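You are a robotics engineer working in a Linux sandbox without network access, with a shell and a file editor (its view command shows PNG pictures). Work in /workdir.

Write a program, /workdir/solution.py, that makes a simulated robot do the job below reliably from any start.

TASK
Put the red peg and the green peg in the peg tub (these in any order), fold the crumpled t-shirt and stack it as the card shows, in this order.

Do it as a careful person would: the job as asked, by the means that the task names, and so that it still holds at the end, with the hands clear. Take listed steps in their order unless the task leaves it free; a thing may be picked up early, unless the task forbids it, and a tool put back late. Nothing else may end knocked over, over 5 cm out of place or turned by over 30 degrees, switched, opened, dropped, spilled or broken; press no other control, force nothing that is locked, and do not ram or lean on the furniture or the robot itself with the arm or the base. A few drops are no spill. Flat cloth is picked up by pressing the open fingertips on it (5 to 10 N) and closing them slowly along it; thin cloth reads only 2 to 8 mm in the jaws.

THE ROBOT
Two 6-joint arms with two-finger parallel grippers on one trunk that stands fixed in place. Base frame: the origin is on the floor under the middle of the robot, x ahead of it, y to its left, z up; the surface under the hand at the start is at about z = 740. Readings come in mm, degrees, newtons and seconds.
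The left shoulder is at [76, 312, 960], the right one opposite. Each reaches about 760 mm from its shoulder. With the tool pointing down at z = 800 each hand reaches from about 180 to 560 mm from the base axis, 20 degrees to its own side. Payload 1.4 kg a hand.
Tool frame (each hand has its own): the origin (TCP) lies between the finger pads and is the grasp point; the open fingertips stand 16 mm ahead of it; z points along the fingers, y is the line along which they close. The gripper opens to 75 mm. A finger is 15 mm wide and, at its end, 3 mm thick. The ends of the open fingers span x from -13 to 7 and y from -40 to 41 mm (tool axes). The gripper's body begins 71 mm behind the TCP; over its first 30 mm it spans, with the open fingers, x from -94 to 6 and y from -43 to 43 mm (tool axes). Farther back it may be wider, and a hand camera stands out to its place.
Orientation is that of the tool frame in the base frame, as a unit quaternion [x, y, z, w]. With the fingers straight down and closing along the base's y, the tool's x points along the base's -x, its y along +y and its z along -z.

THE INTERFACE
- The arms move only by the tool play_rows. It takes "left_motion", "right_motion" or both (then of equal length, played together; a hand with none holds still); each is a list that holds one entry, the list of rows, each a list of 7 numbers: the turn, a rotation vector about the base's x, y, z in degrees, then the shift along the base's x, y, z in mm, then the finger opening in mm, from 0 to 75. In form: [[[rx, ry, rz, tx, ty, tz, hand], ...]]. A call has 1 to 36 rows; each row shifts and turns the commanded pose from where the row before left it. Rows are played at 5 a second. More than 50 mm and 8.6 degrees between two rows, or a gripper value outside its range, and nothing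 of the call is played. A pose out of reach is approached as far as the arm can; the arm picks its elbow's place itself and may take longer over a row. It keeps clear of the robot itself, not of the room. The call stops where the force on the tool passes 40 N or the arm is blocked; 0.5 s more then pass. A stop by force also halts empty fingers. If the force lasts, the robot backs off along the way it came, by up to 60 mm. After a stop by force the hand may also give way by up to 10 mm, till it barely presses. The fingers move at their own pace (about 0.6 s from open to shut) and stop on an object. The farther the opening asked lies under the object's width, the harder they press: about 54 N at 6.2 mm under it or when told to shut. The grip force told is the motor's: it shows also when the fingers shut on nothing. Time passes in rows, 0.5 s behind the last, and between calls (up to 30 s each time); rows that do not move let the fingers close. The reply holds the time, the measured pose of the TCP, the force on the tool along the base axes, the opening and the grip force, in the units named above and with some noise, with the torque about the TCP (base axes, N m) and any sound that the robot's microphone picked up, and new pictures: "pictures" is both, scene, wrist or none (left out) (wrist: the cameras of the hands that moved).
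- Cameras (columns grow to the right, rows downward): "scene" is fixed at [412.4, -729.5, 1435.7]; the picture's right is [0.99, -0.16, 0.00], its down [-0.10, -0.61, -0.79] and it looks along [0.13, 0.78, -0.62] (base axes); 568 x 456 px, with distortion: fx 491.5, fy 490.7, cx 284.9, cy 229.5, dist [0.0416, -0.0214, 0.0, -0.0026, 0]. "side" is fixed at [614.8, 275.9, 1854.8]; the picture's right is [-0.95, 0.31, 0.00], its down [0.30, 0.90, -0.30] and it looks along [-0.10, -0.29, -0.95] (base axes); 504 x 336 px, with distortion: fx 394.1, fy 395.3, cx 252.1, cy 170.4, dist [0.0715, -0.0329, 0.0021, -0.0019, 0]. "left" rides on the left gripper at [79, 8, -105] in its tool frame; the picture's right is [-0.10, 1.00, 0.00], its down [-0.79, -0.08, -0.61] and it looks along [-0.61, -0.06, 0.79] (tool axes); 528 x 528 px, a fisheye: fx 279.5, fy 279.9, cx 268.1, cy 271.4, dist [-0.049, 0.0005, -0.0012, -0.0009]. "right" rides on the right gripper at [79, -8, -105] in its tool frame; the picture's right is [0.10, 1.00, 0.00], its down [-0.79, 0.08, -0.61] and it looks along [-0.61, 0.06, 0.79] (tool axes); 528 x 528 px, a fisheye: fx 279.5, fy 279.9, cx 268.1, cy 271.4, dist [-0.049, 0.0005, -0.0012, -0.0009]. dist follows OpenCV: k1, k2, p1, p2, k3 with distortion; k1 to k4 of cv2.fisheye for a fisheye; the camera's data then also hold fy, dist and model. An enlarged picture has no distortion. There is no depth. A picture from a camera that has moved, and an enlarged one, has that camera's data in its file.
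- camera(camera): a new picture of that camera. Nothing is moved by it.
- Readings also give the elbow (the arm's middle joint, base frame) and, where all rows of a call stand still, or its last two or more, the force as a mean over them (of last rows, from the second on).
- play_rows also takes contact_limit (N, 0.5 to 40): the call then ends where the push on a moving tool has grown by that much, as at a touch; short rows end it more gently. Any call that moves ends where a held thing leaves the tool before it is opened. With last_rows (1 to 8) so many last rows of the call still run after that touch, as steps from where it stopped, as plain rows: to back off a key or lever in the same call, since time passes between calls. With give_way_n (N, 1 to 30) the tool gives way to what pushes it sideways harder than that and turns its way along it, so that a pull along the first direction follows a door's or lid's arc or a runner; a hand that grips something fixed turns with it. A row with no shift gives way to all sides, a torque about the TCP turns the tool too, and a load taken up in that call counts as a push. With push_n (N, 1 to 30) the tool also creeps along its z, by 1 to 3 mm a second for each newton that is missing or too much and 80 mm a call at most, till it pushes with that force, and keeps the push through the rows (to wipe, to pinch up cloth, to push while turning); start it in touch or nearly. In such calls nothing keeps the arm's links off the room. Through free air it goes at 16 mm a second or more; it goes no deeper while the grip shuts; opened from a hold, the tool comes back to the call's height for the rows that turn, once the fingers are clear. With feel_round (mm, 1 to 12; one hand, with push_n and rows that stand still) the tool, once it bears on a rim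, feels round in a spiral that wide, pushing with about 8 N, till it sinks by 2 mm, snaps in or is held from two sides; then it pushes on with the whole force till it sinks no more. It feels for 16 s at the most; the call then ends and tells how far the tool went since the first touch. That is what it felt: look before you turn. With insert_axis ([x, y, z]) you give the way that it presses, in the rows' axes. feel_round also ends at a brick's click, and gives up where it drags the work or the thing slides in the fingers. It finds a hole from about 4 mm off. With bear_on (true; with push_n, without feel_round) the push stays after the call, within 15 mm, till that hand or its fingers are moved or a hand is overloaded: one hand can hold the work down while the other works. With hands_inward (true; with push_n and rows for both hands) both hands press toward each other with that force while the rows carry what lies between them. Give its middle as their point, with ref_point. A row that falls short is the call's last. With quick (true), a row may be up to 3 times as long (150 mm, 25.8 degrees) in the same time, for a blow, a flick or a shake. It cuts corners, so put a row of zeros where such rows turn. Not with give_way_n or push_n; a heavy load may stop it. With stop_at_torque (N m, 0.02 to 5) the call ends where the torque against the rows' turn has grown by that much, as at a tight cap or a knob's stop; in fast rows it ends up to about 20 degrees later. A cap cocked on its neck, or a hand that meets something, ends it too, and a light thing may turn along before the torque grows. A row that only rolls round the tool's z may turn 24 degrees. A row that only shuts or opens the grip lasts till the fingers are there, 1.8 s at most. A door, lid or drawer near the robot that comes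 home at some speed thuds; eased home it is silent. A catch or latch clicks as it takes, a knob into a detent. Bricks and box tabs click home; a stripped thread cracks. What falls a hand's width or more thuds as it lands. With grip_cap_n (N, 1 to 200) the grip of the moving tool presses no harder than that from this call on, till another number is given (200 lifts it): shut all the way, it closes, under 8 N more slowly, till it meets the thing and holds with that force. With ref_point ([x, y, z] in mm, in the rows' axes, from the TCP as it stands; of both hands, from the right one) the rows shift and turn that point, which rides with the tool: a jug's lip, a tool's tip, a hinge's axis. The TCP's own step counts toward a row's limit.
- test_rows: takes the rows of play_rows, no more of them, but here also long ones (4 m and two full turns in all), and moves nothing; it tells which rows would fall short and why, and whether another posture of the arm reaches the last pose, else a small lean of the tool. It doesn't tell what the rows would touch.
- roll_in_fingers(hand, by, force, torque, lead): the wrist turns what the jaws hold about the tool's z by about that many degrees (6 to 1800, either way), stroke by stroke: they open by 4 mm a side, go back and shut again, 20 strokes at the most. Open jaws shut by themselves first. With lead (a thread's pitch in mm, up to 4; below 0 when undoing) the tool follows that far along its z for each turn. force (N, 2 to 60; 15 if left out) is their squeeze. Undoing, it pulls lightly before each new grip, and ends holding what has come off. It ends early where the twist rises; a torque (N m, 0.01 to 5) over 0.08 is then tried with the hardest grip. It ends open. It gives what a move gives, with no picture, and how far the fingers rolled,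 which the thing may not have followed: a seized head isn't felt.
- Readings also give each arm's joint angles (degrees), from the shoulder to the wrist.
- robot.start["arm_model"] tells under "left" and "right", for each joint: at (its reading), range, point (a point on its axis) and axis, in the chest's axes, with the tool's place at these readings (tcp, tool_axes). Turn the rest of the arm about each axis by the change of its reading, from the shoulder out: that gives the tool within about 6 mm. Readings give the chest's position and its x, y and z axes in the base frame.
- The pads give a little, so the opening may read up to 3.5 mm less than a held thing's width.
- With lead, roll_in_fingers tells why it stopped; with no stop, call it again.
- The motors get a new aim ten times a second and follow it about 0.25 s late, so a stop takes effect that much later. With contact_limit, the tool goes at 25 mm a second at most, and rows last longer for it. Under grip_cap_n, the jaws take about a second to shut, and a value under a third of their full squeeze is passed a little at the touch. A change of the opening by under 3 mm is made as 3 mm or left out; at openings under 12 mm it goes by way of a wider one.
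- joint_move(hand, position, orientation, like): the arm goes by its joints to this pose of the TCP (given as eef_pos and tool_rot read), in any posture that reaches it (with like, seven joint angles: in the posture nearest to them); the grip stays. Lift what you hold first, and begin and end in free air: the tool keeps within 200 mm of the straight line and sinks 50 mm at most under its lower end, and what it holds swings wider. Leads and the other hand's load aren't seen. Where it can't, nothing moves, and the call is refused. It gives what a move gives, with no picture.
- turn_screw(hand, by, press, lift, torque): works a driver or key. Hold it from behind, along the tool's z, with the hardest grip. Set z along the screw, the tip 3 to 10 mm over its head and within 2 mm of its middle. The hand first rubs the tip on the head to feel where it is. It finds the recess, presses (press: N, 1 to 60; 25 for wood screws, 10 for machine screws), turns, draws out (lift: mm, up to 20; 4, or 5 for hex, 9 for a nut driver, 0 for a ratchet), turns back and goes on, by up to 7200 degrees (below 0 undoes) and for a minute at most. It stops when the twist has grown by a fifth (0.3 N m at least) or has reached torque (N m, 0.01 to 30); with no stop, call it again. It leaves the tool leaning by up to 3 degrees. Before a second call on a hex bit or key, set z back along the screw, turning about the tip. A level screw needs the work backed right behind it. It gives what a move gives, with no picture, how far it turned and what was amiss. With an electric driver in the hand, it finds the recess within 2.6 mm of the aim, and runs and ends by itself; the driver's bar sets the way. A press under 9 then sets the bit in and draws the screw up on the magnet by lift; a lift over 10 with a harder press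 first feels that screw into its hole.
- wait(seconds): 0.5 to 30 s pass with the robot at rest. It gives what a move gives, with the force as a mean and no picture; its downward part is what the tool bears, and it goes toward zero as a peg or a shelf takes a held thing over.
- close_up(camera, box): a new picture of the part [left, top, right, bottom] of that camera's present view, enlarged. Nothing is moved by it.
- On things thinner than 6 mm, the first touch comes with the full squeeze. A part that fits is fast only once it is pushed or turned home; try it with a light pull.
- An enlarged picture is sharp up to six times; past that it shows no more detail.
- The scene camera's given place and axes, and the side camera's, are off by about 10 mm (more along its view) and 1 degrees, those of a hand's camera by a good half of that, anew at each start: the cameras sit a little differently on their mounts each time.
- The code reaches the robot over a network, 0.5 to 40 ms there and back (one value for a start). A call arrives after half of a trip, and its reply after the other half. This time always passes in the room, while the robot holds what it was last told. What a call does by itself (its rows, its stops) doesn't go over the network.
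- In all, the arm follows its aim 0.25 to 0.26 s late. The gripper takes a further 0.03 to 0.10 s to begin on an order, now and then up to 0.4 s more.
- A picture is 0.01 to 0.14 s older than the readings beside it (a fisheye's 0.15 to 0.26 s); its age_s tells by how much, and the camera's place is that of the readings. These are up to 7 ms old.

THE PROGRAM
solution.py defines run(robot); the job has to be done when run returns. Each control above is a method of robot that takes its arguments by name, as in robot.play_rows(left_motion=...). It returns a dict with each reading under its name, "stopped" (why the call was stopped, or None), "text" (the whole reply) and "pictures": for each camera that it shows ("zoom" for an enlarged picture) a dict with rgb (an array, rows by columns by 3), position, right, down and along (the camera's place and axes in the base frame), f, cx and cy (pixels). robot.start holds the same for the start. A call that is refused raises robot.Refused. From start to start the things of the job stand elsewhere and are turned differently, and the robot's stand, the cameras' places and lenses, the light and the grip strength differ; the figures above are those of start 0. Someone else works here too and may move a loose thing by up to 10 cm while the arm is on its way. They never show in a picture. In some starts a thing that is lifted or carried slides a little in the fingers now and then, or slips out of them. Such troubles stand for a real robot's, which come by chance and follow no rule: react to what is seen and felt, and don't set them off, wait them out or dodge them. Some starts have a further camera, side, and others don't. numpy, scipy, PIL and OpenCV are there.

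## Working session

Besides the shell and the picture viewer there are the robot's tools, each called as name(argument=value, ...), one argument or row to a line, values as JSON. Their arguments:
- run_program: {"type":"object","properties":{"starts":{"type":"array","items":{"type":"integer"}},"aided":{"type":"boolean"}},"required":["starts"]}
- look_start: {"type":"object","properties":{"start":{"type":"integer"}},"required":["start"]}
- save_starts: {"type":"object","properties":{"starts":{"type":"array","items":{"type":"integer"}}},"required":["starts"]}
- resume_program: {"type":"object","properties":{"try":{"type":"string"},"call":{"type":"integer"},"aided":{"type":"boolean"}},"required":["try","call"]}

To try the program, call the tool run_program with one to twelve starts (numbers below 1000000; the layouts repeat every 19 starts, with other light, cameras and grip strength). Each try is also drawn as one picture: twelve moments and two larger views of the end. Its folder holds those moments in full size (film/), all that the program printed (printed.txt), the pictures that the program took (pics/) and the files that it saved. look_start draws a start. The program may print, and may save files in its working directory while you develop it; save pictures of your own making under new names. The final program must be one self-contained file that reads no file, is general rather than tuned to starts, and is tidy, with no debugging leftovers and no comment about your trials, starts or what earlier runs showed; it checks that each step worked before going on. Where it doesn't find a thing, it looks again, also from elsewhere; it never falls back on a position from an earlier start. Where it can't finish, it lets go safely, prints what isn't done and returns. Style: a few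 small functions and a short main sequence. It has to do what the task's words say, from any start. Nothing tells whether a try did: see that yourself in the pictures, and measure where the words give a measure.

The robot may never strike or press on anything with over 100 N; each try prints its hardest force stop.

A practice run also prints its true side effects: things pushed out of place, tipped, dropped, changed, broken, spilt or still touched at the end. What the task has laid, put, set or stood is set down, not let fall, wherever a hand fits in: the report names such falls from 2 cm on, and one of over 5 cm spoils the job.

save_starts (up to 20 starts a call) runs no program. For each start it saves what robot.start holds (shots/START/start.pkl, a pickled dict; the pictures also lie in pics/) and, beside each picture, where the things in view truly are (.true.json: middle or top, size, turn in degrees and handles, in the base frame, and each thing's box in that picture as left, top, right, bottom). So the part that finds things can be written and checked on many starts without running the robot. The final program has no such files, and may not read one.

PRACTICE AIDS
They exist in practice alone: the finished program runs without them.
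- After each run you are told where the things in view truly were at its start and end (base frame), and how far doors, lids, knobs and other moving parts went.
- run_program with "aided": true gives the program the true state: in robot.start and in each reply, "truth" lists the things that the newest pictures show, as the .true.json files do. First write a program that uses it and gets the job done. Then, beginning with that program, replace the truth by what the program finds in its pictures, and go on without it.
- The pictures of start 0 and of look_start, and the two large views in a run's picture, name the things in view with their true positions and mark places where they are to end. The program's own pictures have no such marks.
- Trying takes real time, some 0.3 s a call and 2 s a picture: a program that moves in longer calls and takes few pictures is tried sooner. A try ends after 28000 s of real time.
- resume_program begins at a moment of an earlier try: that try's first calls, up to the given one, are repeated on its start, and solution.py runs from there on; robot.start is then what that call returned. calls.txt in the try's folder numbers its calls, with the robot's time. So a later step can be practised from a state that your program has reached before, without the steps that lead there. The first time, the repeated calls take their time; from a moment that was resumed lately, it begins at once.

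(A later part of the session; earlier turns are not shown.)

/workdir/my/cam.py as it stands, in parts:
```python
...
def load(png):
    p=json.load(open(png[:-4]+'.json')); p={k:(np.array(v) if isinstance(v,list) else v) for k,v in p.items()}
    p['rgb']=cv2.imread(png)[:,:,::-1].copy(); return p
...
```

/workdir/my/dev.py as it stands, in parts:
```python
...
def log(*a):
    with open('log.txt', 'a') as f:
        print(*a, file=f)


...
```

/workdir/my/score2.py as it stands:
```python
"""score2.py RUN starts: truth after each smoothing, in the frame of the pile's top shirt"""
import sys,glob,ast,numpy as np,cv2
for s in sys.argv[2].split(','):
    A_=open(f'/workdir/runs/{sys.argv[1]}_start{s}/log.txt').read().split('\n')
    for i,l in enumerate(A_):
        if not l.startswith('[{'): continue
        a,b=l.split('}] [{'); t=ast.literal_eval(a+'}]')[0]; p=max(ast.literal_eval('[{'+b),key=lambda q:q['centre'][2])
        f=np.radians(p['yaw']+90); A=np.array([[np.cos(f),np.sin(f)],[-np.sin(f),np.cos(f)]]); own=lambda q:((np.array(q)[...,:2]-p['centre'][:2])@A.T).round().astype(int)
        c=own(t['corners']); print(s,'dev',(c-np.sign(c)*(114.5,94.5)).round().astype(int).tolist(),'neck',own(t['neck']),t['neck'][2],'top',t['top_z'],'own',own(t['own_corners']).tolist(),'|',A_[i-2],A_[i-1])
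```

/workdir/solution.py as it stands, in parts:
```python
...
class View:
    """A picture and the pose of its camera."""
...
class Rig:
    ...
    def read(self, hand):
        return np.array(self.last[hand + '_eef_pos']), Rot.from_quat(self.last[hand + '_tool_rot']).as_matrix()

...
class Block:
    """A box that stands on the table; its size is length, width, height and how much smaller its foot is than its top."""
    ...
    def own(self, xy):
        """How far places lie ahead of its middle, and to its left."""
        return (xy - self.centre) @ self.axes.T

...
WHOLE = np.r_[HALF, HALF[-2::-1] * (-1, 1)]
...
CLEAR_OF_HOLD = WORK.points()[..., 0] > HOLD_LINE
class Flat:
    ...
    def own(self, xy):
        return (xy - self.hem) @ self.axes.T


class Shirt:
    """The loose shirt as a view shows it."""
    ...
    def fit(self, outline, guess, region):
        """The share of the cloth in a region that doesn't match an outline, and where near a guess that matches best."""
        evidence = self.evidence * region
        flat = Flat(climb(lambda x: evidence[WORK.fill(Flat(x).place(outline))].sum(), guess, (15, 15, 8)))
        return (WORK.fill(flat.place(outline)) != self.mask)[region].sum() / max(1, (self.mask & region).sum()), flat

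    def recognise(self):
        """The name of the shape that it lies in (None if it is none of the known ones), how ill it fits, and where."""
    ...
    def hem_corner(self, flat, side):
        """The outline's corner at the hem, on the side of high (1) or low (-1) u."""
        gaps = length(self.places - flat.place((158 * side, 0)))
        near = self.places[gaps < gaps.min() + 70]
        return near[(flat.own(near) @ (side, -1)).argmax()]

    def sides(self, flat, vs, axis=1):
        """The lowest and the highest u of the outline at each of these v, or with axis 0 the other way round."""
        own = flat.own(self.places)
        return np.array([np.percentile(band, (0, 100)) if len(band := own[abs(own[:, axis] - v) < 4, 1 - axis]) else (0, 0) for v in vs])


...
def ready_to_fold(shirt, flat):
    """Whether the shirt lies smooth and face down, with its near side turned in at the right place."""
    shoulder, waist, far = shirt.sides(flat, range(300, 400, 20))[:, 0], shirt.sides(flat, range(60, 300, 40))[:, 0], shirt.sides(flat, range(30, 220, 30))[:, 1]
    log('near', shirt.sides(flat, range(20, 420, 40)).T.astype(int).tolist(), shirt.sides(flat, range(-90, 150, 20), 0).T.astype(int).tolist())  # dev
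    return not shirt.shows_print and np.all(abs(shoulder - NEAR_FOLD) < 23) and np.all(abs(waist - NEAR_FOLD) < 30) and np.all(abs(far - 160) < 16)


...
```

View /workdir/my/a.png

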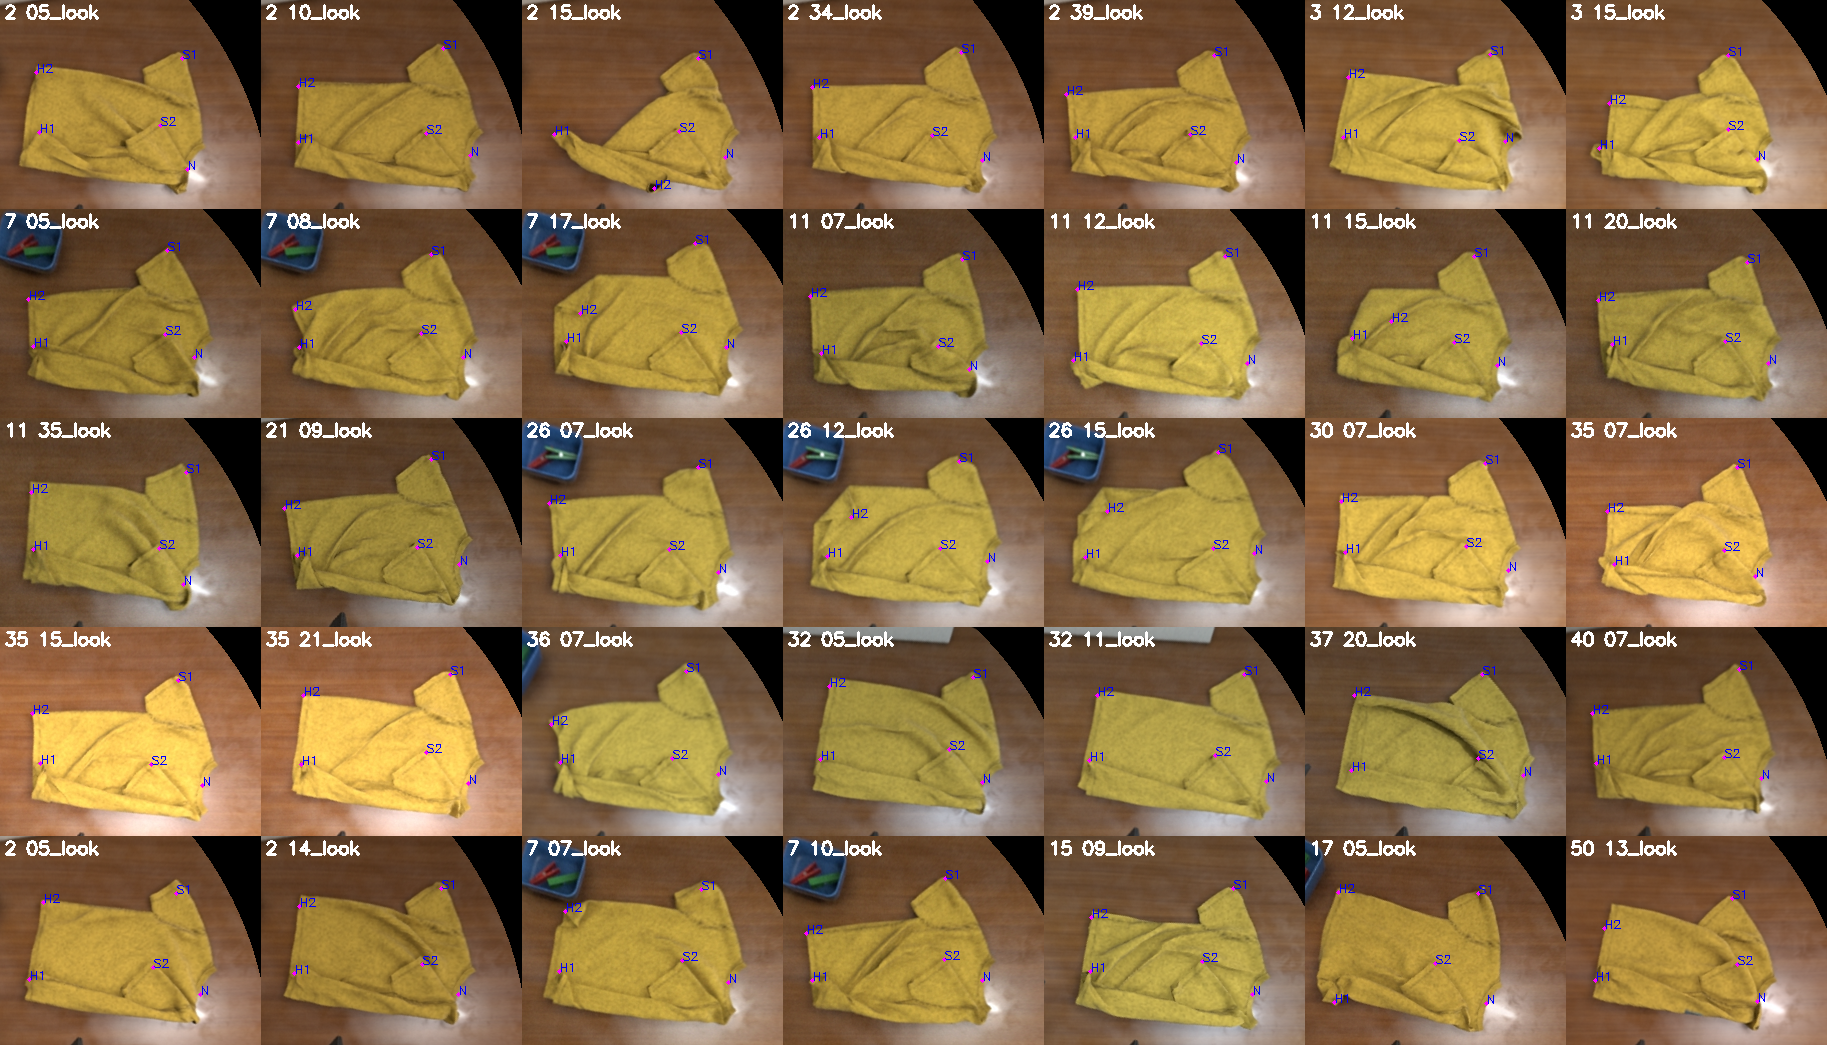

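```bash
cd /workdir; cat > /tmp/f4.py <<'EOF'
import sys,glob,pickle,os,re
os.makedirs('/tmp/x_start1',exist_ok=True); os.chdir('/tmp/x_start1')
exec(open('/workdir/solution.py').read())
def view_of(d):
    v=View.__new__(View); vars(v).update(d); return v
def blk(b):
    v=Block.__new__(Block); vars(v).update(b); return v
L='''good 052_start4/k07 052_start12/k05 052_start15/k05 052_start3/k18 052_start8/k05 052_start0/k05 054_start41/k05 054_start49/k05 054_start38/k05 053_start21/k13 053_start24/k15 053_start30/k11 053_start33/k05 054_start48/k05
A 052_start2/k10 052_start2/k34 052_start2/k39 052_start7/k05 052_start11/k07 052_start11/k12 052_start11/k20 053_start21/k09 053_start26/k07 053_start30/k07 053_start35/k07 053_start35/k15 053_start35/k21 053_start36/k07 054_start40/k07 054_start45/k07 054_start45/k10 054_start46/k07 052_start3/k15
B 054_start39/k05 054_start40/k13 054_start42/k07 054_start50/k05 052_start2/k05 052_start3/k12 052_start11/k35 053_start32/k05 053_start32/k11 053_start37/k20 054_start50/k13 054_start44/k09
C 052_start7/k17 053_start26/k12 053_start26/k15 054_start44/k05'''
for line in L.split('\n'):
  kind,*fs=line.split()
  for f in fs:
    d=pickle.load(open('/workdir/runs/'+f+'_look.pkl','rb')); s=Shirt(view_of(d['view']),[blk(b) for b in d['blocks']])
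    shape,mis,flat=s.recognise()
    if flat is None: mis,flat=s.fit(WHOLE,np.r_[320,s.places[:,1].mean(),-90],CLEAR_OF_HOLD)
    vs=np.arange(120,390,20); near=np.polyfit(vs,s.sides(flat,vs)[:,0],1)
    q=np.array([30,120,215,325]); w=s.sides(flat,q)[:,1]-np.polyval(near,q)
    c=flat.own(s.hem_corner(flat,1))
    print(kind,f,shape,'%.3f'%mis,int(s.area/1000),'fac',int(flat.facing),'near',np.polyval(near,(30,350)).astype(int),'w',w.astype(int),'corner',c.astype(int),int(c[0]-np.polyval(near,c[1])), bool(ready_to_fold(s,flat)))
EOF
python3 /tmp/f4.py
```

```text
good 052_start4/k07 flat 0.028 107 fac -92 near [-76 -87] w [233 241 245 340] corner [155   4] 231 True
good 052_start12/k05 flat 0.020 111 fac -97 near [-90 -88] w [251 250 250 342] corner [160   8] 251 True
good 052_start15/k05 flat 0.016 115 fac -100 near [-115  -84] w [275 268 263 346] corner [157   4] 275 True
good 052_start3/k18 flat 0.012 115 fac -94 near [-92 -97] w [251 254 257 342] corner [158   3] 250 True
good 052_start8/k05 flat 0.005 116 fac -102 near [-112  -88] w [271 267 261 313] corner [152   0] 266 True
good 052_start0/k05 flat 0.022 114 fac -98 near [-109  -94] w [268 266 261 339] corner [154  -2] 266 True
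good 054_start41/k05 flat 0.011 116 fac -99 near [-115  -93] w [272 272 263 321] corner [155  -1] 273 True
good 054_start49/k05 flat 0.013 112 fac -97 near [-98 -90] w [256 257 258 340] corner [156   3] 255 True
good 054_start38/k05 flat 0.021 116 fac -97 near [-103 -100] w [265 262 261 341] corner [160   7] 264 True
good 053_start21/k13 flat 0.014 110 fac -97 near [-97 -88] w [253 256 256 319] corner [154   4] 252 True
good 053_start24/k15 flat 0.012 119 fac -100 near [-118 -106] w [278 277 275 327] corner [154   1] 273 True
good 053_start30/k11 flat 0.016 114 fac -98 near [-99 -92] w [259 259 260 328] corner [157   4] 257 True
good 053_start33/k05 flat 0.013 113 fac -96 near [-96 -90] w [253 258 256 335] corner [158   6] 254 True
good 054_start48/k05 flat 0.022 115 fac -96 near [-106 -102] w [264 266 266 345] corner [153  -2] 261 True
A 052_start2/k10 flat 0.027 100 fac -93 near [-56 -66] w [216 220 228 325] corner [157   4] 213 False
A 052_start2/k34 flat 0.035 95 fac -90 near [-39 -72] w [197 210 223 320] corner [158   4] 194 False
A 052_start2/k39 flat 0.051 91 fac -87 near [-24 -74] w [181 199 216 313] corner [155   4] 176 False
A 052_start7/k05 flat 0.050 100 fac -87 near [-59 -88] w [211 228 240 338] corner [147   1] 204 False
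A 052_start11/k07 flat 0.071 98 fac -89 near [-67 -82] w [223 233 240 316] corner [150   0] 216 False
A 052_start11/k12 flat 0.038 106 fac -91 near [-69 -91] w [227 237 247 335] corner [155   4] 223 True
A 052_start11/k20 flat 0.058 98 fac -89 near [-55 -88] w [213 227 242 325] corner [149   0] 202 False
A 053_start21/k09 flat 0.060 99 fac -87 near [-43 -93] w [197 219 237 335] corner [148   2] 187 False
A 053_start26/k07 flat 0.055 103 fac -89 near [-71 -95] w [225 240 250 316] corner [146   0] 215 False
A 053_start30/k07 flat 0.049 101 fac -92 near [-72 -79] w [229 234 240 329] corner [157   6] 229 True
A 053_start35/k07 None 0.147 86 fac -88 near [-30 -71] w [165 202 213 318] corner [160  38] 192 False
A 053_start35/k15 flat 0.040 98 fac -90 near [-51 -79] w [210 221 229 322] corner [156   1] 205 False
A 053_start35/k21 flat 0.024 105 fac -98 near [-82 -70] w [236 242 239 326] corner [151   1] 234 False
A 053_start36/k07 flat 0.098 100 fac -87 near [-59 -99] w [206 234 247 343] corner [131   3] 188 False
A 054_start40/k07 flat 0.051 98 fac -87 near [-51 -81] w [210 223 233 329] corner [154   0] 202 False
A 054_start45/k07 flat 0.037 109 fac -90 near [-81 -94] w [236 246 254 332] corner [155   6] 235 True
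A 054_start45/k10 flat 0.024 110 fac -87 near [-68 -95] w [225 237 247 348] corner [152   1] 217 False
A 054_start46/k07 flat 0.070 104 fac -86 near [ -64 -106] w [209 239 253 331] corner [131   0] 191 False
A 052_start3/k15 None 0.151 84 fac -87 near [-14 -63] w [ 72 190 200 305] corner [165  52] 182 False
B 054_start39/k05 flat 0.046 111 fac -103 near [-114  -75] w [274 268 249 322] corner [154  -4] 273 False
B 054_start40/k13 flat 0.026 102 fac -102 near [-88 -61] w [247 242 234 267] corner [155   2] 245 False
B 054_start42/k07 flat 0.030 103 fac -104 near [-82 -49] w [240 238 267 281] corner [150   0] 236 False
B 054_start50/k05 flat 0.013 107 fac -103 near [-83 -74] w [241 242 237 325] corner [155   7] 239 True
B 052_start2/k05 flat 0.045 99 fac -100 near [-81 -64] w [240 241 233 310] corner [155   7] 238 False
B 052_start3/k12 flat 0.030 104 fac -100 near [-94 -61] w [250 247 240 319] corner [157   6] 254 False
B 052_start11/k35 flat 0.061 100 fac -95 near [-63 -95] w [220 234 244 316] corner [159   1] 219 True
B 053_start32/k05 flat 0.031 110 fac -100 near [-116  -85] w [275 271 261 317] corner [155   5] 275 True
B 053_start32/k11 flat 0.020 112 fac -99 near [-99 -71] w [257 254 246 333] corner [153   9] 254 False
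B 053_start37/k20 flat 0.021 108 fac -99 near [-84 -67] w [245 240 252 300] corner [157   8] 243 False
B 054_start50/k13 flat 0.049 88 fac -104 near [-61 -35] w [222 218 237 235] corner [156   0] 220 False
B 054_start44/k09 flat 0.034 113 fac -107 near [-117  -70] w [274 266 252 315] corner [153   2] 275 False
C 052_start7/k17 flat 0.070 108 fac -92 near [ -87 -102] w [198 254 258 346] corner [95 13] 182 False
C 053_start26/k12 flat 0.069 110 fac -94 near [-100  -92] w [206 260 259 334] corner [156  72] 256 False
C 053_start26/k15 flat 0.054 113 fac -90 near [-88 -98] w [216 252 258 349] corner [162  58] 251 False
C 054_start44/k05 flat 0.020 127 fac -101 near [-160  -99] w [318 305 289 318] corner [153  11] 317 False
```

```bash
cd /workdir; grep -B3 -A3 'passed its limit' runs/054_start44/log.txt | cut -c1-240; echo; grep -B3 -A2 'passed its limit' runs/054_start49/log.txt | cut -c1-240; grep -E '^(over|packet|held|half)' runs/054_start{38,41,43,48,49}/log.txt | cut -c1-230; python3 my/score2.py 054 48; python3 - <<'EOF'
import glob,pickle,numpy as np
for d in sorted(glob.glob('/workdir/runs/05[1-4]_start*')):
    fs=sorted(glob.glob(d+'/k*_pile.pkl'))
    L=[l for l in open(d+'/log.txt') if l.startswith('over')]
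    if fs and L:
        k=[f for f in fs if (t:=pickle.load(open(f,'rb'))['truth']) and t['centre'][2]>780]
        if not k: continue
        p=pickle.load(open(k[min(1,len(k)-1)],'rb')); c=p['blocks'][0]['centre']
        if c[0]<305: print(d[-11:],c.astype(int),np.array(p['truth']['corners'])[:,:2].astype(int).tolist(),p['truth'].keys() if '43' in d else '')
EOF
python3 my/pv.py 054 38,41,43,48,49 3
```

```text
       [-0.7,  0.7]])})]
move green right {'left': (np.float64(21.995761575857568), [np.float64(-144.01491293623337), -5, 8]), 'right': (np.float64(21.154451521003704), [np.float64(46.6448869169466), 30, 0])}
  [80.7|194] r [ 281 -450  960] e[1 0 0 0 0 1] F[2 0 2] w75.0 f0 l [234 296 960] e[0 0 0 0 0 0] F[ 0 -2  1] w75.0 f0
  [84.6|199] r [472 -94 749] e[ 2  1 10  0 -1  0] F[ 0 -1  2] w49.0 f0 stops so far: 1, the hardest at 40 N stopped in row 16 (right hand): the force on the tool passed its limit at 40 N (the readings are from after the stop); the commanded
  [86.0|201] r [469 -96 853] e[-2 -2 -6  0  0  0] F[ 0 -1 -3] w49.2 f0 stops so far: 1, the hardest at 40 N
  [87.5|203] l [233 296 960] e[0 0 0 0 0 0] F[0 1 1] w75.0 f0 r [ 278 -446  961] e[-2  4  1  0  0  0] F[-4  2 -2] w74.7 f0 stops so far: 1, the hardest at 40 N
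  [89.2|205] r [ 278 -447  961] e[-2  3  1  0  0  0] F[-1  2  0] w74.7 f0 l [ 335  114 1111] e[1 3 2 1 0 0] F[ 1 -1  2] w75.0 f0 stops so far: 1, the hardest at 40 N

       [-1. ,  0.2]])})]
move green left {'left': (np.float64(37.289404461683205), [np.float64(-84.09806593348179), 40, 8]), 'right': (np.float64(117.9640662696356), [np.float64(74.76645595585985), 30, 0])}
  [60.2|152] l [237 294 961] e[ 1 -1  1  0  0  0] F[1 0 2] w75.0 f0 r [ 279 -449  959] e[-2  2 -1  0  0  0] F[-2  0  0] w75.0 f0
  [64.8|158] l [587 -58 748] e[ 0 -1 10  0  0  0] F[ 2 -1  0] w50.0 f0 stops so far: 1, the hardest at 40 N stopped in row 19 (left hand): the force on the tool passed its limit at 40 N (the readings are from after the stop); the commanded 
  [66.1|160] l [586 -57 851] e[-1  1 -7  0  1  0] F[-6  3 -1] w50.0 f0 stops so far: 1, the hardest at 40 N
  [67.8|162] l [235 295 959] e[0 0 0 0 0 0] F[ 3 -1  2] w75.0 f0 r [ 279 -449  959] e[-2  1 -1  0  0  0] F[0 0 1] w75.0 f0 stops so far: 1, the hardest at 40 N
runs/054_start38/log.txt:half {'left': array([-85.2,  16.4]), 'right': array([69.8,  4.4])} [ 24.5 164.8] [ 371.4 -318.6  -97.5] [392.7 -77.8 -96.4] 0.079 5 186
runs/054_start38/log.txt:packet [390.6 -74. ] [ 382.7 -181.9  -95. ] 0.133 199 [[-104, -103, -99, -100, -97, -95, -90, 38], [86, 101, 99, 100, 98, 95, 90, 64]] [[107, 106, 106, 107, 110, 110], [301, 315, 305, 306, 325, 313]]
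runs/054_start38/log.txt:held [  2.8 127.8] 0 107 311.9299175321094
runs/054_start38/log.txt:over [[-7.0, 7.0], [3.0, 8.0]] sun [  3.4 -13.1] skew 0 collar -19 waves 134.0
runs/054_start38/log.txt:over [[0.0, 1.0], [-4.0, 16.0]] sun [-6.  -5.5] skew 1 collar -9 waves 138.0
runs/054_start38/log.txt:over [[0.0, 1.0], [-4.0, 16.0]] sun [-6.  -5.5] skew 1 collar -9 waves 138.0
runs/054_start41/log.txt:half {'left': array([-83.5,  20.9]), 'right': array([77.4, 15.6])} [ 16.7 173.3] [ 369.  -317.9  -99.5] [378.  -85.1 -98.4] 0.078 6 186
runs/054_start41/log.txt:packet [381.7 -81.9] [ 371.9 -182.8  -93.7] 0.104 185 [[-96, -97, -93, -89, -87, -85, -79, -59], [95, 97, 97, 95, 91, 87, 78, 74]] [[104, 102, 100, 100, 102, 103], [309, 325, 319, 319, 331, 323]]
runs/054_start41/log.txt:held [  1.6 118.7] 1 102 324.121227572786
runs/054_start41/log.txt:over [[4.0, -2.0], [10.0, 15.0]] sun [ 3.3 -9.3] skew -1 collar -18 waves 138.0
runs/054_start41/log.txt:over [[11.0, -5.0], [10.0, 15.0]] sun [-2.6 -6.6] skew 0 collar -13 waves 139.0
runs/054_start41/log.txt:over [[11.0, -5.0], [10.0, 15.0]] sun [-2.6 -6.6] skew 0 collar -13 waves 139.0
runs/054_start43/log.txt:half {'left': array([-84.3,  15.2]), 'right': array([78.3, 11.7])} [ -0.5 181.4] [ 372.5 -328.3 -103.2] [385.  -85.2 -98.9] 0.089 -1 188
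runs/054_start43/log.txt:packet [381.8 -82.3] [ 370.  -182.6  -97.2] 0.119 209 [[-107, -109, -108, -105, -101, -97, -87, -59], [96, 107, 107, 104, 98, 98, 83, 75]] [[104, 104, 103, 105, 107, 109], [312, 323, 314, 319, 335, 320]]
runs/054_start43/log.txt:held [  1.7 127.5] -1 105 320.8040884727045
runs/054_start43/log.txt:over [[-3.0, 7.0], [3.0, 13.0]] sun [-1.4 -1.6] skew -7 collar -22 waves 100.0
runs/054_start43/log.txt:over [[8.0, 3.0], [2.0, 29.0]] sun [-5.6 15.7] skew -1 collar 7 waves 137.0
runs/054_start43/log.txt:over [[8.0, 3.0], [2.0, 29.0]] sun [-5.6 15.7] skew -1 collar 7 waves 137.0
runs/054_start48/log.txt:half {'left': array([-57.5,  10.8]), 'right': array([72.7,  5.9])} [ 15.7 158.6] [ 368.6 -313.   -96.4] [373.1 -85.5 -93.1] 0.070 -11 183
runs/054_start48/log.txt:packet [369.9 -78.3] [ 364.3 -178.6  -91.9] 0.086 192 [[-101, -102, -101, -98, -91, -91, -88, -51], [96, 101, 96, 95, 94, 95, 96, 93]] [[102, 103, 100, 101, 104, 107], [302, 317, 308, 315, 328, 322]]
runs/054_start48/log.txt:held [  2.  122.5] -1 101 317.889358879233
runs/054_start48/log.txt:over [[5.0, 13.0], [-14.0, 2.0]] sun [-12.5 -27.2] skew 6 collar -20 waves 133.0
runs/054_start48/log.txt:over [[17.0, 14.0], [-20.0, 6.0]] sun [-15.5 -28.1] skew 0 collar -34 waves 138.0
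runs/054_start48/log.txt:over [[17.0, 14.0], [-20.0, 6.0]] sun [-15.5 -28.1] skew 0 collar -34 waves 138.0
runs/054_start49/log.txt:half {'left': array([-81.6,   9.3]), 'right': array([72.4, -1.6])} [ 20.3 166.8] [ 370.2 -326.5  -97.9] [392.2 -84.7 -95.1] 0.055 10 180
runs/054_start49/log.txt:packet [398.1 -75.5] [ 390.3 -180.4  -93.1] 0.102 201 [[-99, -102, -101, -101, -99, -94, -90, -56], [96, 99, 99, 99, 96, 94, 88, 61]] [[108, 106, 105, 105, 105, 108], [308, 317, 311, 313, 328, 312]]
runs/054_start49/log.txt:held [  3.  125.9] -1 105 314.82581215266674
runs/054_start49/log.txt:over [[-13.0, 11.0], [-0.0, 8.0]] sun [  6.6 -15.9] skew -1 collar -24 waves 136.0
runs/054_start49/log.txt:over [[-4.0, 4.0], [-3.0, 18.0]] sun [ 1.  -2.3] skew 0 collar -9 waves 138.0
runs/054_start49/log.txt:over [[-4.0, 4.0], [-3.0, 18.0]] sun [ 1.  -2.3] skew 0 collar -9 waves 138.0
48 dev [[-6, -12], [2, -8], [-22, -14], [-50, -6]] neck [ 90 -24] 783.0 top 817.0 own [[38, 45], [47, -19], [38, 11], [-2, -26]] | over [[17.0, 14.0], [-20.0, 6.0]] sun [-15.5 -28.1] skew 0 collar -34 waves 138.0 smooth False
/051_start1 [282 257] [[367, 391], [179, 344], [215, 150], [431, 216]] 
051_start13 [276 147] [[392, 234], [179, 235], [175, 62], [407, 84]] 
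/051_start5 [280  69] [[361, 168], [170, 152], [202, -30], [399, -10]] 
052_start15 [295 178] [[199, 289], [166, 113], [347, 74], [373, 255]] 
/052_start6 [282 126] [[361, 217], [196, 215], [204, 48], [373, 58]] 
/052_start8 [282 209] [[316, 323], [148, 298], [168, 129], [322, 129]] 
053_start21 [281 121] [[361, 217], [160, 201], [171, 34], [386, 48]] 
053_start24 [278  69] [[374, 160], [172, 153], [173, -35], [418, 2]] 
054_start43 [280  71] [[372, 169], [159, 170], [187, -28], [398, 11]] dict_keys(['name', 'centre', 'corners', 'top_z', 'own_corners', 'lies_open', 'neck'])
```

View /workdir/my/a.png

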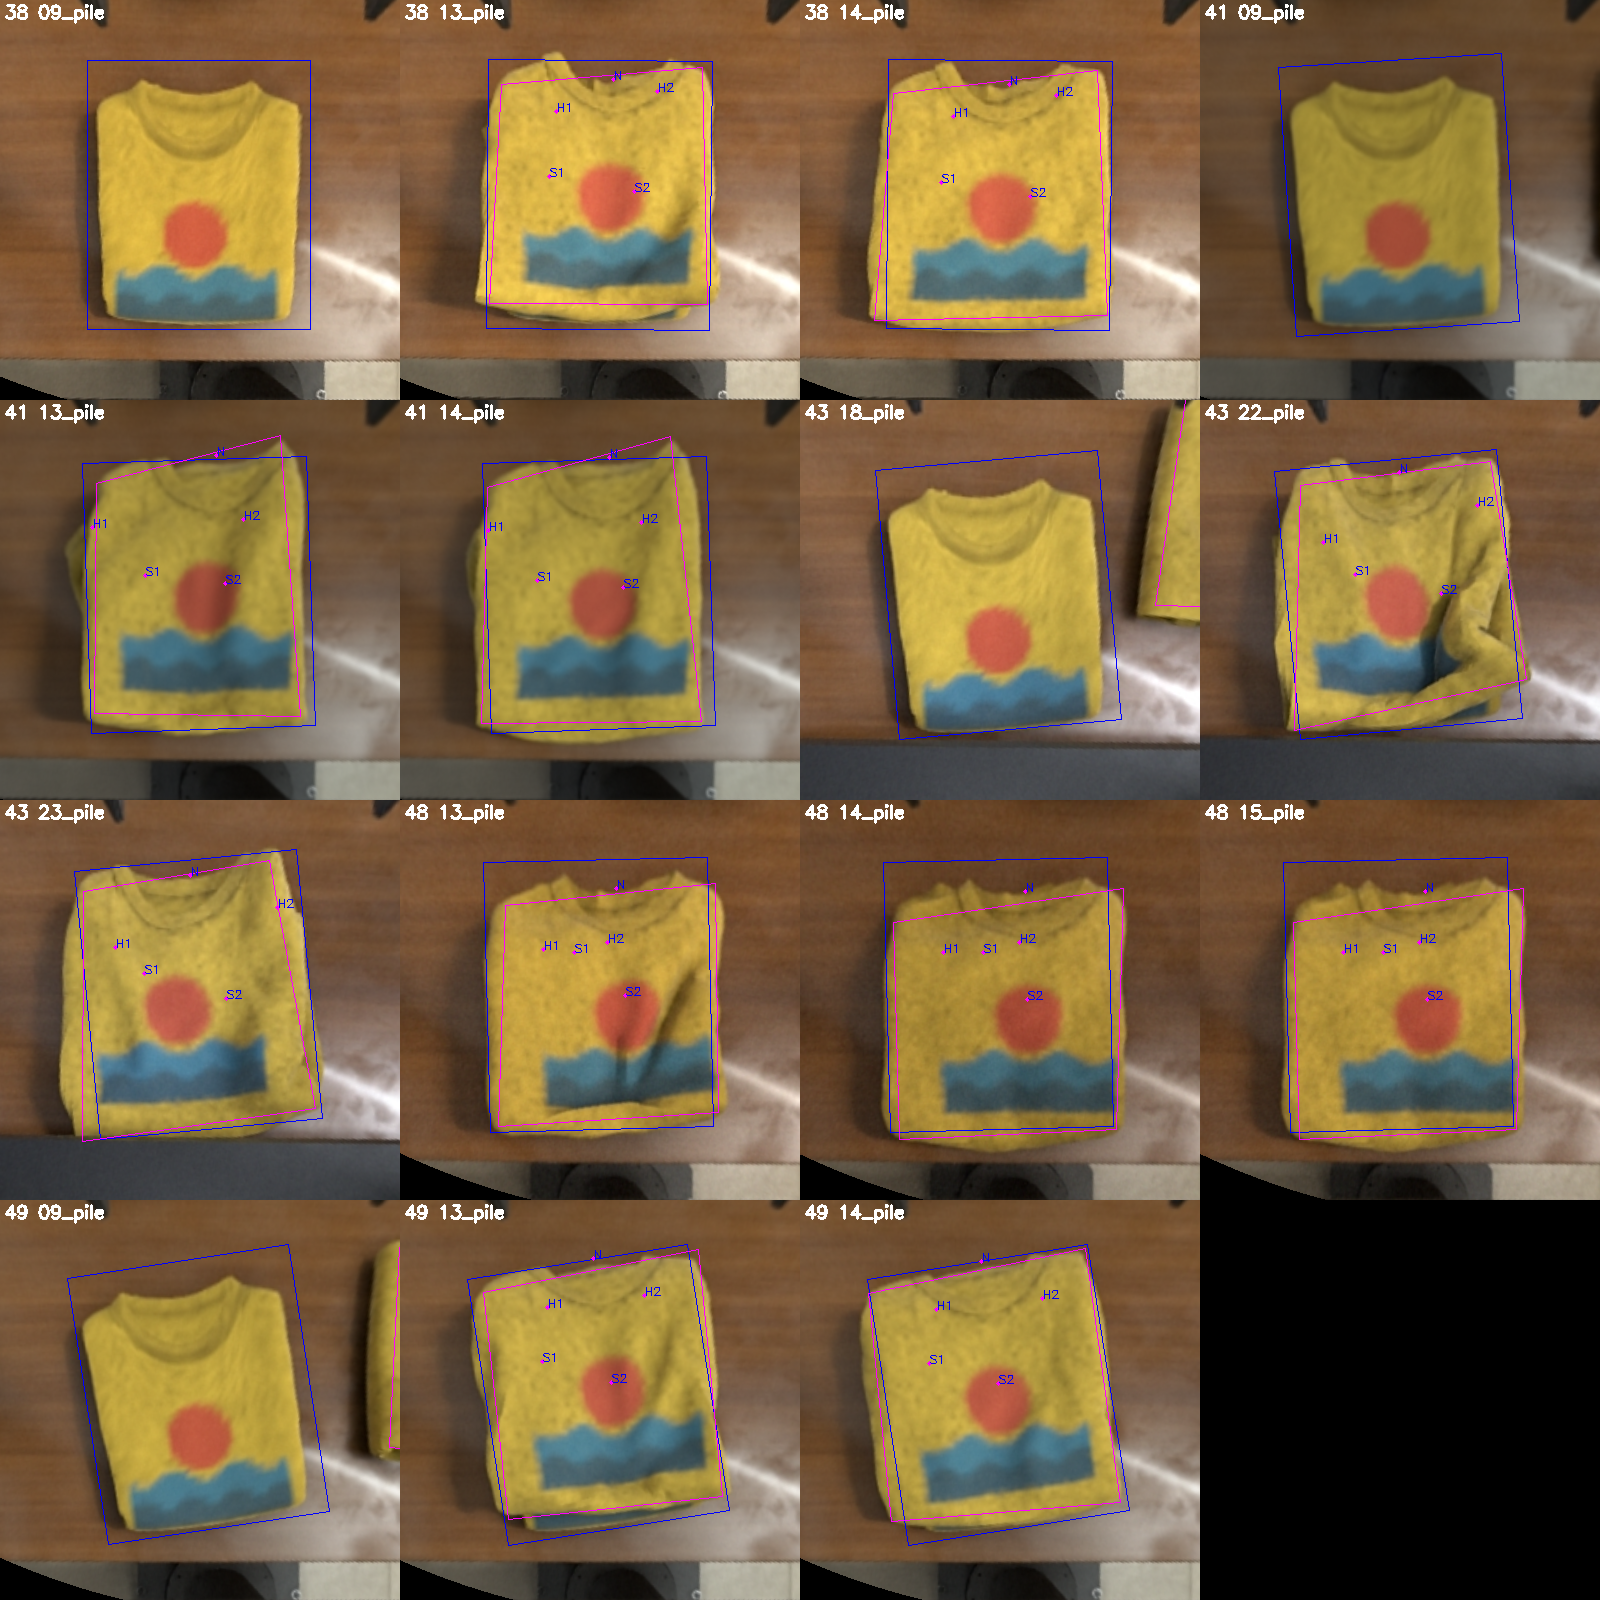

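```bash
cd /workdir/my; wc -l kin.py see.py rig.py things.py pegs.py shirt.py spread.py fold.py m2.py dev.py; cat mk.sh build.sh; cat spread.py
```

```text
  119 kin.py
  203 see.py
  163 rig.py
  104 things.py
   86 pegs.py
   88 shirt.py
  196 spread.py
  206 fold.py
   50 m2.py
   72 dev.py
 1287 total
#!/bin/bash
cd /workdir/my; ./build.sh my/kin.py my/see.py my/rig.py my/things.py my/pegs.py my/shirt.py my/spread.py my/fold.py my/dev.py my/$1.py; python3 lint.py
#!/bin/bash
cd /workdir; cat "$@" > solution.py; python3 -c "import ast;ast.parse(open('solution.py').read())"; date


# ---------------------------------------------------------------- spreading the shirt

TWIST = {'left': (-50, 33), 'right': (-100, 100)}
SIDES = {'left': 1, 'right': -1}
TRAILS = {'left': ((-420, 540), (-690, 545), (-400, 275), (-115, 22)), 'right': ((-330, 540), (-100, 545), (-135, 460), (-380, 240), (-625, 22))}
NEAR_FOLD, SHOULDER = -93.0, 107.0
LEAST_AREA = 18000.0
PATIENCE = 500.0
LAY = ((597, 385), (592, 339), (509, 248), (399, 138), (262, 14))
TURN_IN = ((12, -4, 22), (45, -10, 36), (82, -14, 22), (100, -15, 4))


def see_shirt(rig, blocks, height=3):
    view = rig.overview('right')
    snap(rig, None, view, blocks)  # dev
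    return Shirt(view, blocks, height)


def moved(waypoint, x=0.0, y=0.0, z=0.0, grip=None):
    return np.r_[waypoint[:3] + (x, y, z), waypoint[3:6], waypoint[6] if grip is None else grip]


def grasp_pose(hand, edge, inward, bite, opening, blocks):
    """The waypoint from which the fingers gather a bite of cloth from its edge, or None if it is out of reach."""
    xy = edge + (bite - opening / 2) * inward
    turned = stance(hand, at(xy, -4), heading(inward) + 90, 0.4, blocks, leans=(0,))[1]
    return turned and pose(xy, 0, *turned, grip=opening)


def free_y(blocks, x):
    """How far to the left the table is free, up to an x."""
    return min(block.corners()[:, 1].min() for block in blocks if block.corners()[:, 0].min() < x)


def holds(rig, hand, least=0.7):
    return least < rig.width(hand) < 20


def pinch(rig, spots, press):
    """Presses the open fingertips on the cloth at these waypoints and closes them along it; an arm that reaches far is soft, and presses deeper."""
    log('pinch', spots)  # dev
    if rig.go({hand: [moved(spot, z=36), moved(spot, z=2)] for hand, spot in spots.items()}, [220, 60]):
        depth = {hand: np.clip(press * (length(spot[:2] - BASE[hand][:2]) / 470) ** 2, 11, press + 11) for hand, spot in spots.items()}
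        low = {hand: moved(spot, z=max(rig.tip(hand)[2] - spot[2], 0) - depth[hand]) for hand, spot in spots.items()}
        steps = ((2, None), (0.8, None), (-1.6, 0), (-0.4, 0), (0.8, 0))
        if not rig.go({hand: [moved(spot, z=by, grip=grip) for by, grip in steps] for hand, spot in low.items()}, [70, 6.5, 6.5, 6.5, 6.5]):
            rig.grip(spots, 0)


def take(rig, hands, spot_for, hover=130, least=0.7):
    """Pinches the cloth with each hand, biting and pressing deeper where one came up with too little; spot_for gives the waypoints."""
    if not rig.dash({hand: moved(spot_for(hand, 0), z=hover) for hand in hands}):
        return False
    empty = hands
    for deeper in (0, 12, 24):
        spots = {hand: spot_for(hand, deeper) for hand in empty}
        if any(spot is None for spot in spots.values()):
            break
        if deeper:
            rig.let_go(empty, 40, rise=36)
        pinch(rig, spots, 11 + deeper / 2)
        if not (empty := [hand for hand in hands if not holds(rig, hand, least)]):
            return True
    rig.let_go(hands, 40, rise=hover - 20)
    rig.dash({hand: PARK[hand] for hand in hands})
    return False


def take_edges(rig, edges, blocks, bite, opening):
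    """Pinches the cloth at edges (a place on the outline and the way into the cloth), if the hands get there."""
    def spot_for(hand, deeper):
        return grasp_pose(hand, *edges[hand], bite + deeper, min(OPEN, opening + deeper), blocks)

    spots = {hand: spot_for(hand, 0) for hand in edges}
    return (all(spot is not None for spot in spots.values()) and rig.can({hand: [moved(spot, z=130), moved(spot, z=2)] for hand, spot in spots.items()})
            and take(rig, edges, spot_for))


def carry(rig, steps, gap, left_y, speed=220):
    """Takes both hands, abreast and a gap apart, through steps (x, height); the tools turn with the line between them."""
    turned = wrap(90 - heading(rig.aim['left'] - rig.aim['right']))
    places = {hand: [((x, y), height) for x, height in steps] for hand, y in zip(BASE, (left_y, left_y - gap))}
    return rig.go({hand: [pose(xy, height, bearing(hand, xy) + np.clip(rig.aim[hand][3] + turned - bearing(hand, xy), *TWIST[hand])) for xy, height in places[hand]]
                   for hand in BASE}, speed)


def stretch(rig, height, left_y):
    """Lifts the shirt by both hands to a height and draws them apart till it is taut; gives the gap between them, or None."""
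    gap = length(rig.aim['left'][:2] - rig.aim['right'][:2]) - 20
    rig.go({hand: moved(rig.aim[hand], z=70) for hand in BASE})
    while carry(rig, [(420, height)], gap, left_y):
        lag = gap - (rig.tip('left') - rig.tip('right'))[1]
        log('stretch', round(gap), round(lag), np.round(rig.last['left_force']), np.round(rig.last['right_force']))  # dev
        if lag > 9 or gap > 480:
            return gap - 2.5 * max(lag - 6, 0)
        gap += 25


def spread_out(rig, ends, blocks, far=595, left_y=-160):
    """Hangs the shirt from two places and lays it down toward the robot; tells whether the hands got hold of it."""
    if not take_edges(rig, ends, blocks, 36, 46):
        return False
    gap = stretch(rig, 440, left_y)
    laid = gap and carry(rig, [(far + share * (258 - far), height) for share, height in ((0, 440), (0.074, 360), (0.55, 180), (1, 20))], gap, left_y)
    rig.let_go(BASE, 44, None if laid else 60)
    return True


def string_out(rig, shirt, tips, side, blocks):
    """Hangs the shirt from the first of the tips in reach and trails it over the table, so that this tip ends up at one side and the corner farthest from it at the other; tells whether the hand got hold of it."""
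    in_reach = (edge for edge in map(shirt.edge, tips) if grasp_pose('right', *edge, 42, 60, blocks) is not None)
    if not any(take_edges(rig, {'right': edge}, blocks, 42, 60) for edge in itertools.islice(in_reach, 4)):
        return False
    path = [pose((340, y), height, bearing('right', (340, y))) for y, height in TRAILS[side]]
    laid = rig.go({'right': [moved(rig.aim['right'], z=140), *path]})
    rig.let_go(['right'], 50, None if laid else 60)
    return True


def turn_over(rig, shirt, flat, corner, blocks):
    """Hangs the shirt from a hem corner and the shoulder of the same side, so that this side falls in, and lays it down the other way up; tells whether the hands got hold of it."""
    shoulder = flat.place((SHOULDER, shirt.sides(flat, [SHOULDER], 0)[0, 1]))
    if not take_edges(rig, {'left': shirt.edge(corner), 'right': (shoulder, -flat.axes[1])}, blocks, 26, 36):
        return False
    left_y = min(-110, free_y(blocks, 480) - 60)
    gap = stretch(rig, 400, left_y)
    log('turn', corner, shoulder, gap and round(gap))  # dev
    laid = gap and carry(rig, LAY, gap - 12, left_y, 200) and rig.go({'left': [moved(rig.aim['left'], *step) for step in TURN_IN]}, 140)
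    rig.let_go(BASE, 32, None if laid else 60)
    return True


def flip_over(rig, shirt, blocks):
    """Hangs the shirt from its far side and lays it down the other way up; tells whether there was room and the hands got hold of it."""
    in_reach = shirt.places[length(shirt.places - BASE['left'][:2]) < 590]
    left_y = min(-165, free_y(blocks, 600) - 95)
    if not len(in_reach) or left_y < -205:
        return False
    return spread_out(rig, {'left': shirt.edge(in_reach[(in_reach @ way(45)).argmax()]), 'right': shirt.edge(shirt.tips(way(-45))[0])}, blocks, 550, left_y)


def ready_to_fold(shirt, flat):
    """Whether the shirt lies smooth and face down, with its near side turned in at the right place."""
    shoulder, waist, far = shirt.sides(flat, range(300, 400, 20))[:, 0], shirt.sides(flat, range(60, 300, 40))[:, 0], shirt.sides(flat, range(30, 220, 30))[:, 1]
    log('near', shirt.sides(flat, range(20, 420, 40)).T.astype(int).tolist(), shirt.sides(flat, range(-90, 150, 20), 0).T.astype(int).tolist())  # dev
    return not shirt.shows_print and np.all(abs(shoulder - NEAR_FOLD) < 23) and np.all(abs(waist - NEAR_FOLD) < 30) and np.all(abs(far - 160) < 16)


def turning_corner(shirt, shape, misfit, flat, done):
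    """The hem corner to turn the shirt over by, if it lies open enough for that and this way hasn't just failed twice."""
    if shape == 'diagonal' and done[-1] != 'flipped':
        return shirt.tips(way(90))[0]
    if shape == 'flat' and misfit < 0.09 and shirt.shows_print and shirt.area > 100000 and done[-5:] != ['flipped', 'turned', 'flipped', 'turned', 'flipped']:
        corner = shirt.hem_corner(flat, 1)
        return corner if length(corner - BASE['left'][:2]) < 630 else None


def next_hold(shirt, shape, flat, last):
    """The tips to string the shirt out by, the best first, and the side to take that tip to; the aim is a hem corner at the left and the opposite sleeve at the right."""
    if last == 'flipped' or last == 'turned' and shirt.shows_print and shape != 'flat':
        return shirt.tips(way(45)), 'left'
    tips = shirt.tips(way(-90 * SIDES[last] if last in SIDES else -50))
    if shape in ('yokeless', 'flat' if shirt.shows_print else 'mirrored'):
        return [shirt.hem_corner(flat, 1 if shirt.shows_print else -1), *tips], 'left'
    if last not in SIDES and shirt.area < 60000:
        return shirt.tips(way(-90)), 'left'
    if last == 'spread' and tips[0][0] < HOLD_LINE:
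        return shirt.tips(way(0)), 'left'
    return tips, 'right'


def lay_face_down(rig, blocks):
    """Spreads the shirt by its ends till it lies face down with its near side in; gives it and where it lies, or None if it isn't to be had.

    It comes down without a pleat only if it lay face up before, so a shirt that came down badly is first flipped."""
    done = [None]
    while rig.last['time_s'] < PATIENCE and (shirt := see_shirt(rig, blocks)).area > LEAST_AREA:
        last, (shape, misfit, flat) = done[-1], shirt.recognise()
        misfit += FORCE.pop() if FORCE and last == 'turned' else 0  # dev
        if shape == 'flat' and misfit < 0.033 and ready_to_fold(shirt, flat):
            return shirt, flat
        corner, (tips, side) = turning_corner(shirt, shape, misfit, flat, done), next_hold(shirt, shape, flat, last)
        ends = {'left': shirt.tips(way(90))[0], 'right': shirt.tips(way(-110 if last == 'left' and shirt.shows_print else -90))[0]}
        if corner is not None and turn_over(rig, shirt, flat, corner, blocks):
            done.append('turned')
        elif (last == 'turned' or last is None and shape == 'flat') and not shirt.shows_print and flip_over(rig, shirt, blocks):
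            done.append('flipped')
        elif last in SIDES and length(ends['left'] - ends['right']) > 420 and spread_out(rig, {hand: shirt.edge(end) for hand, end in ends.items()}, blocks):
            done.append('spread')
        elif string_out(rig, shirt, tips, side, blocks):
            done.append(side)
        else:
            return None
        log('did', done[-1])  # dev
```

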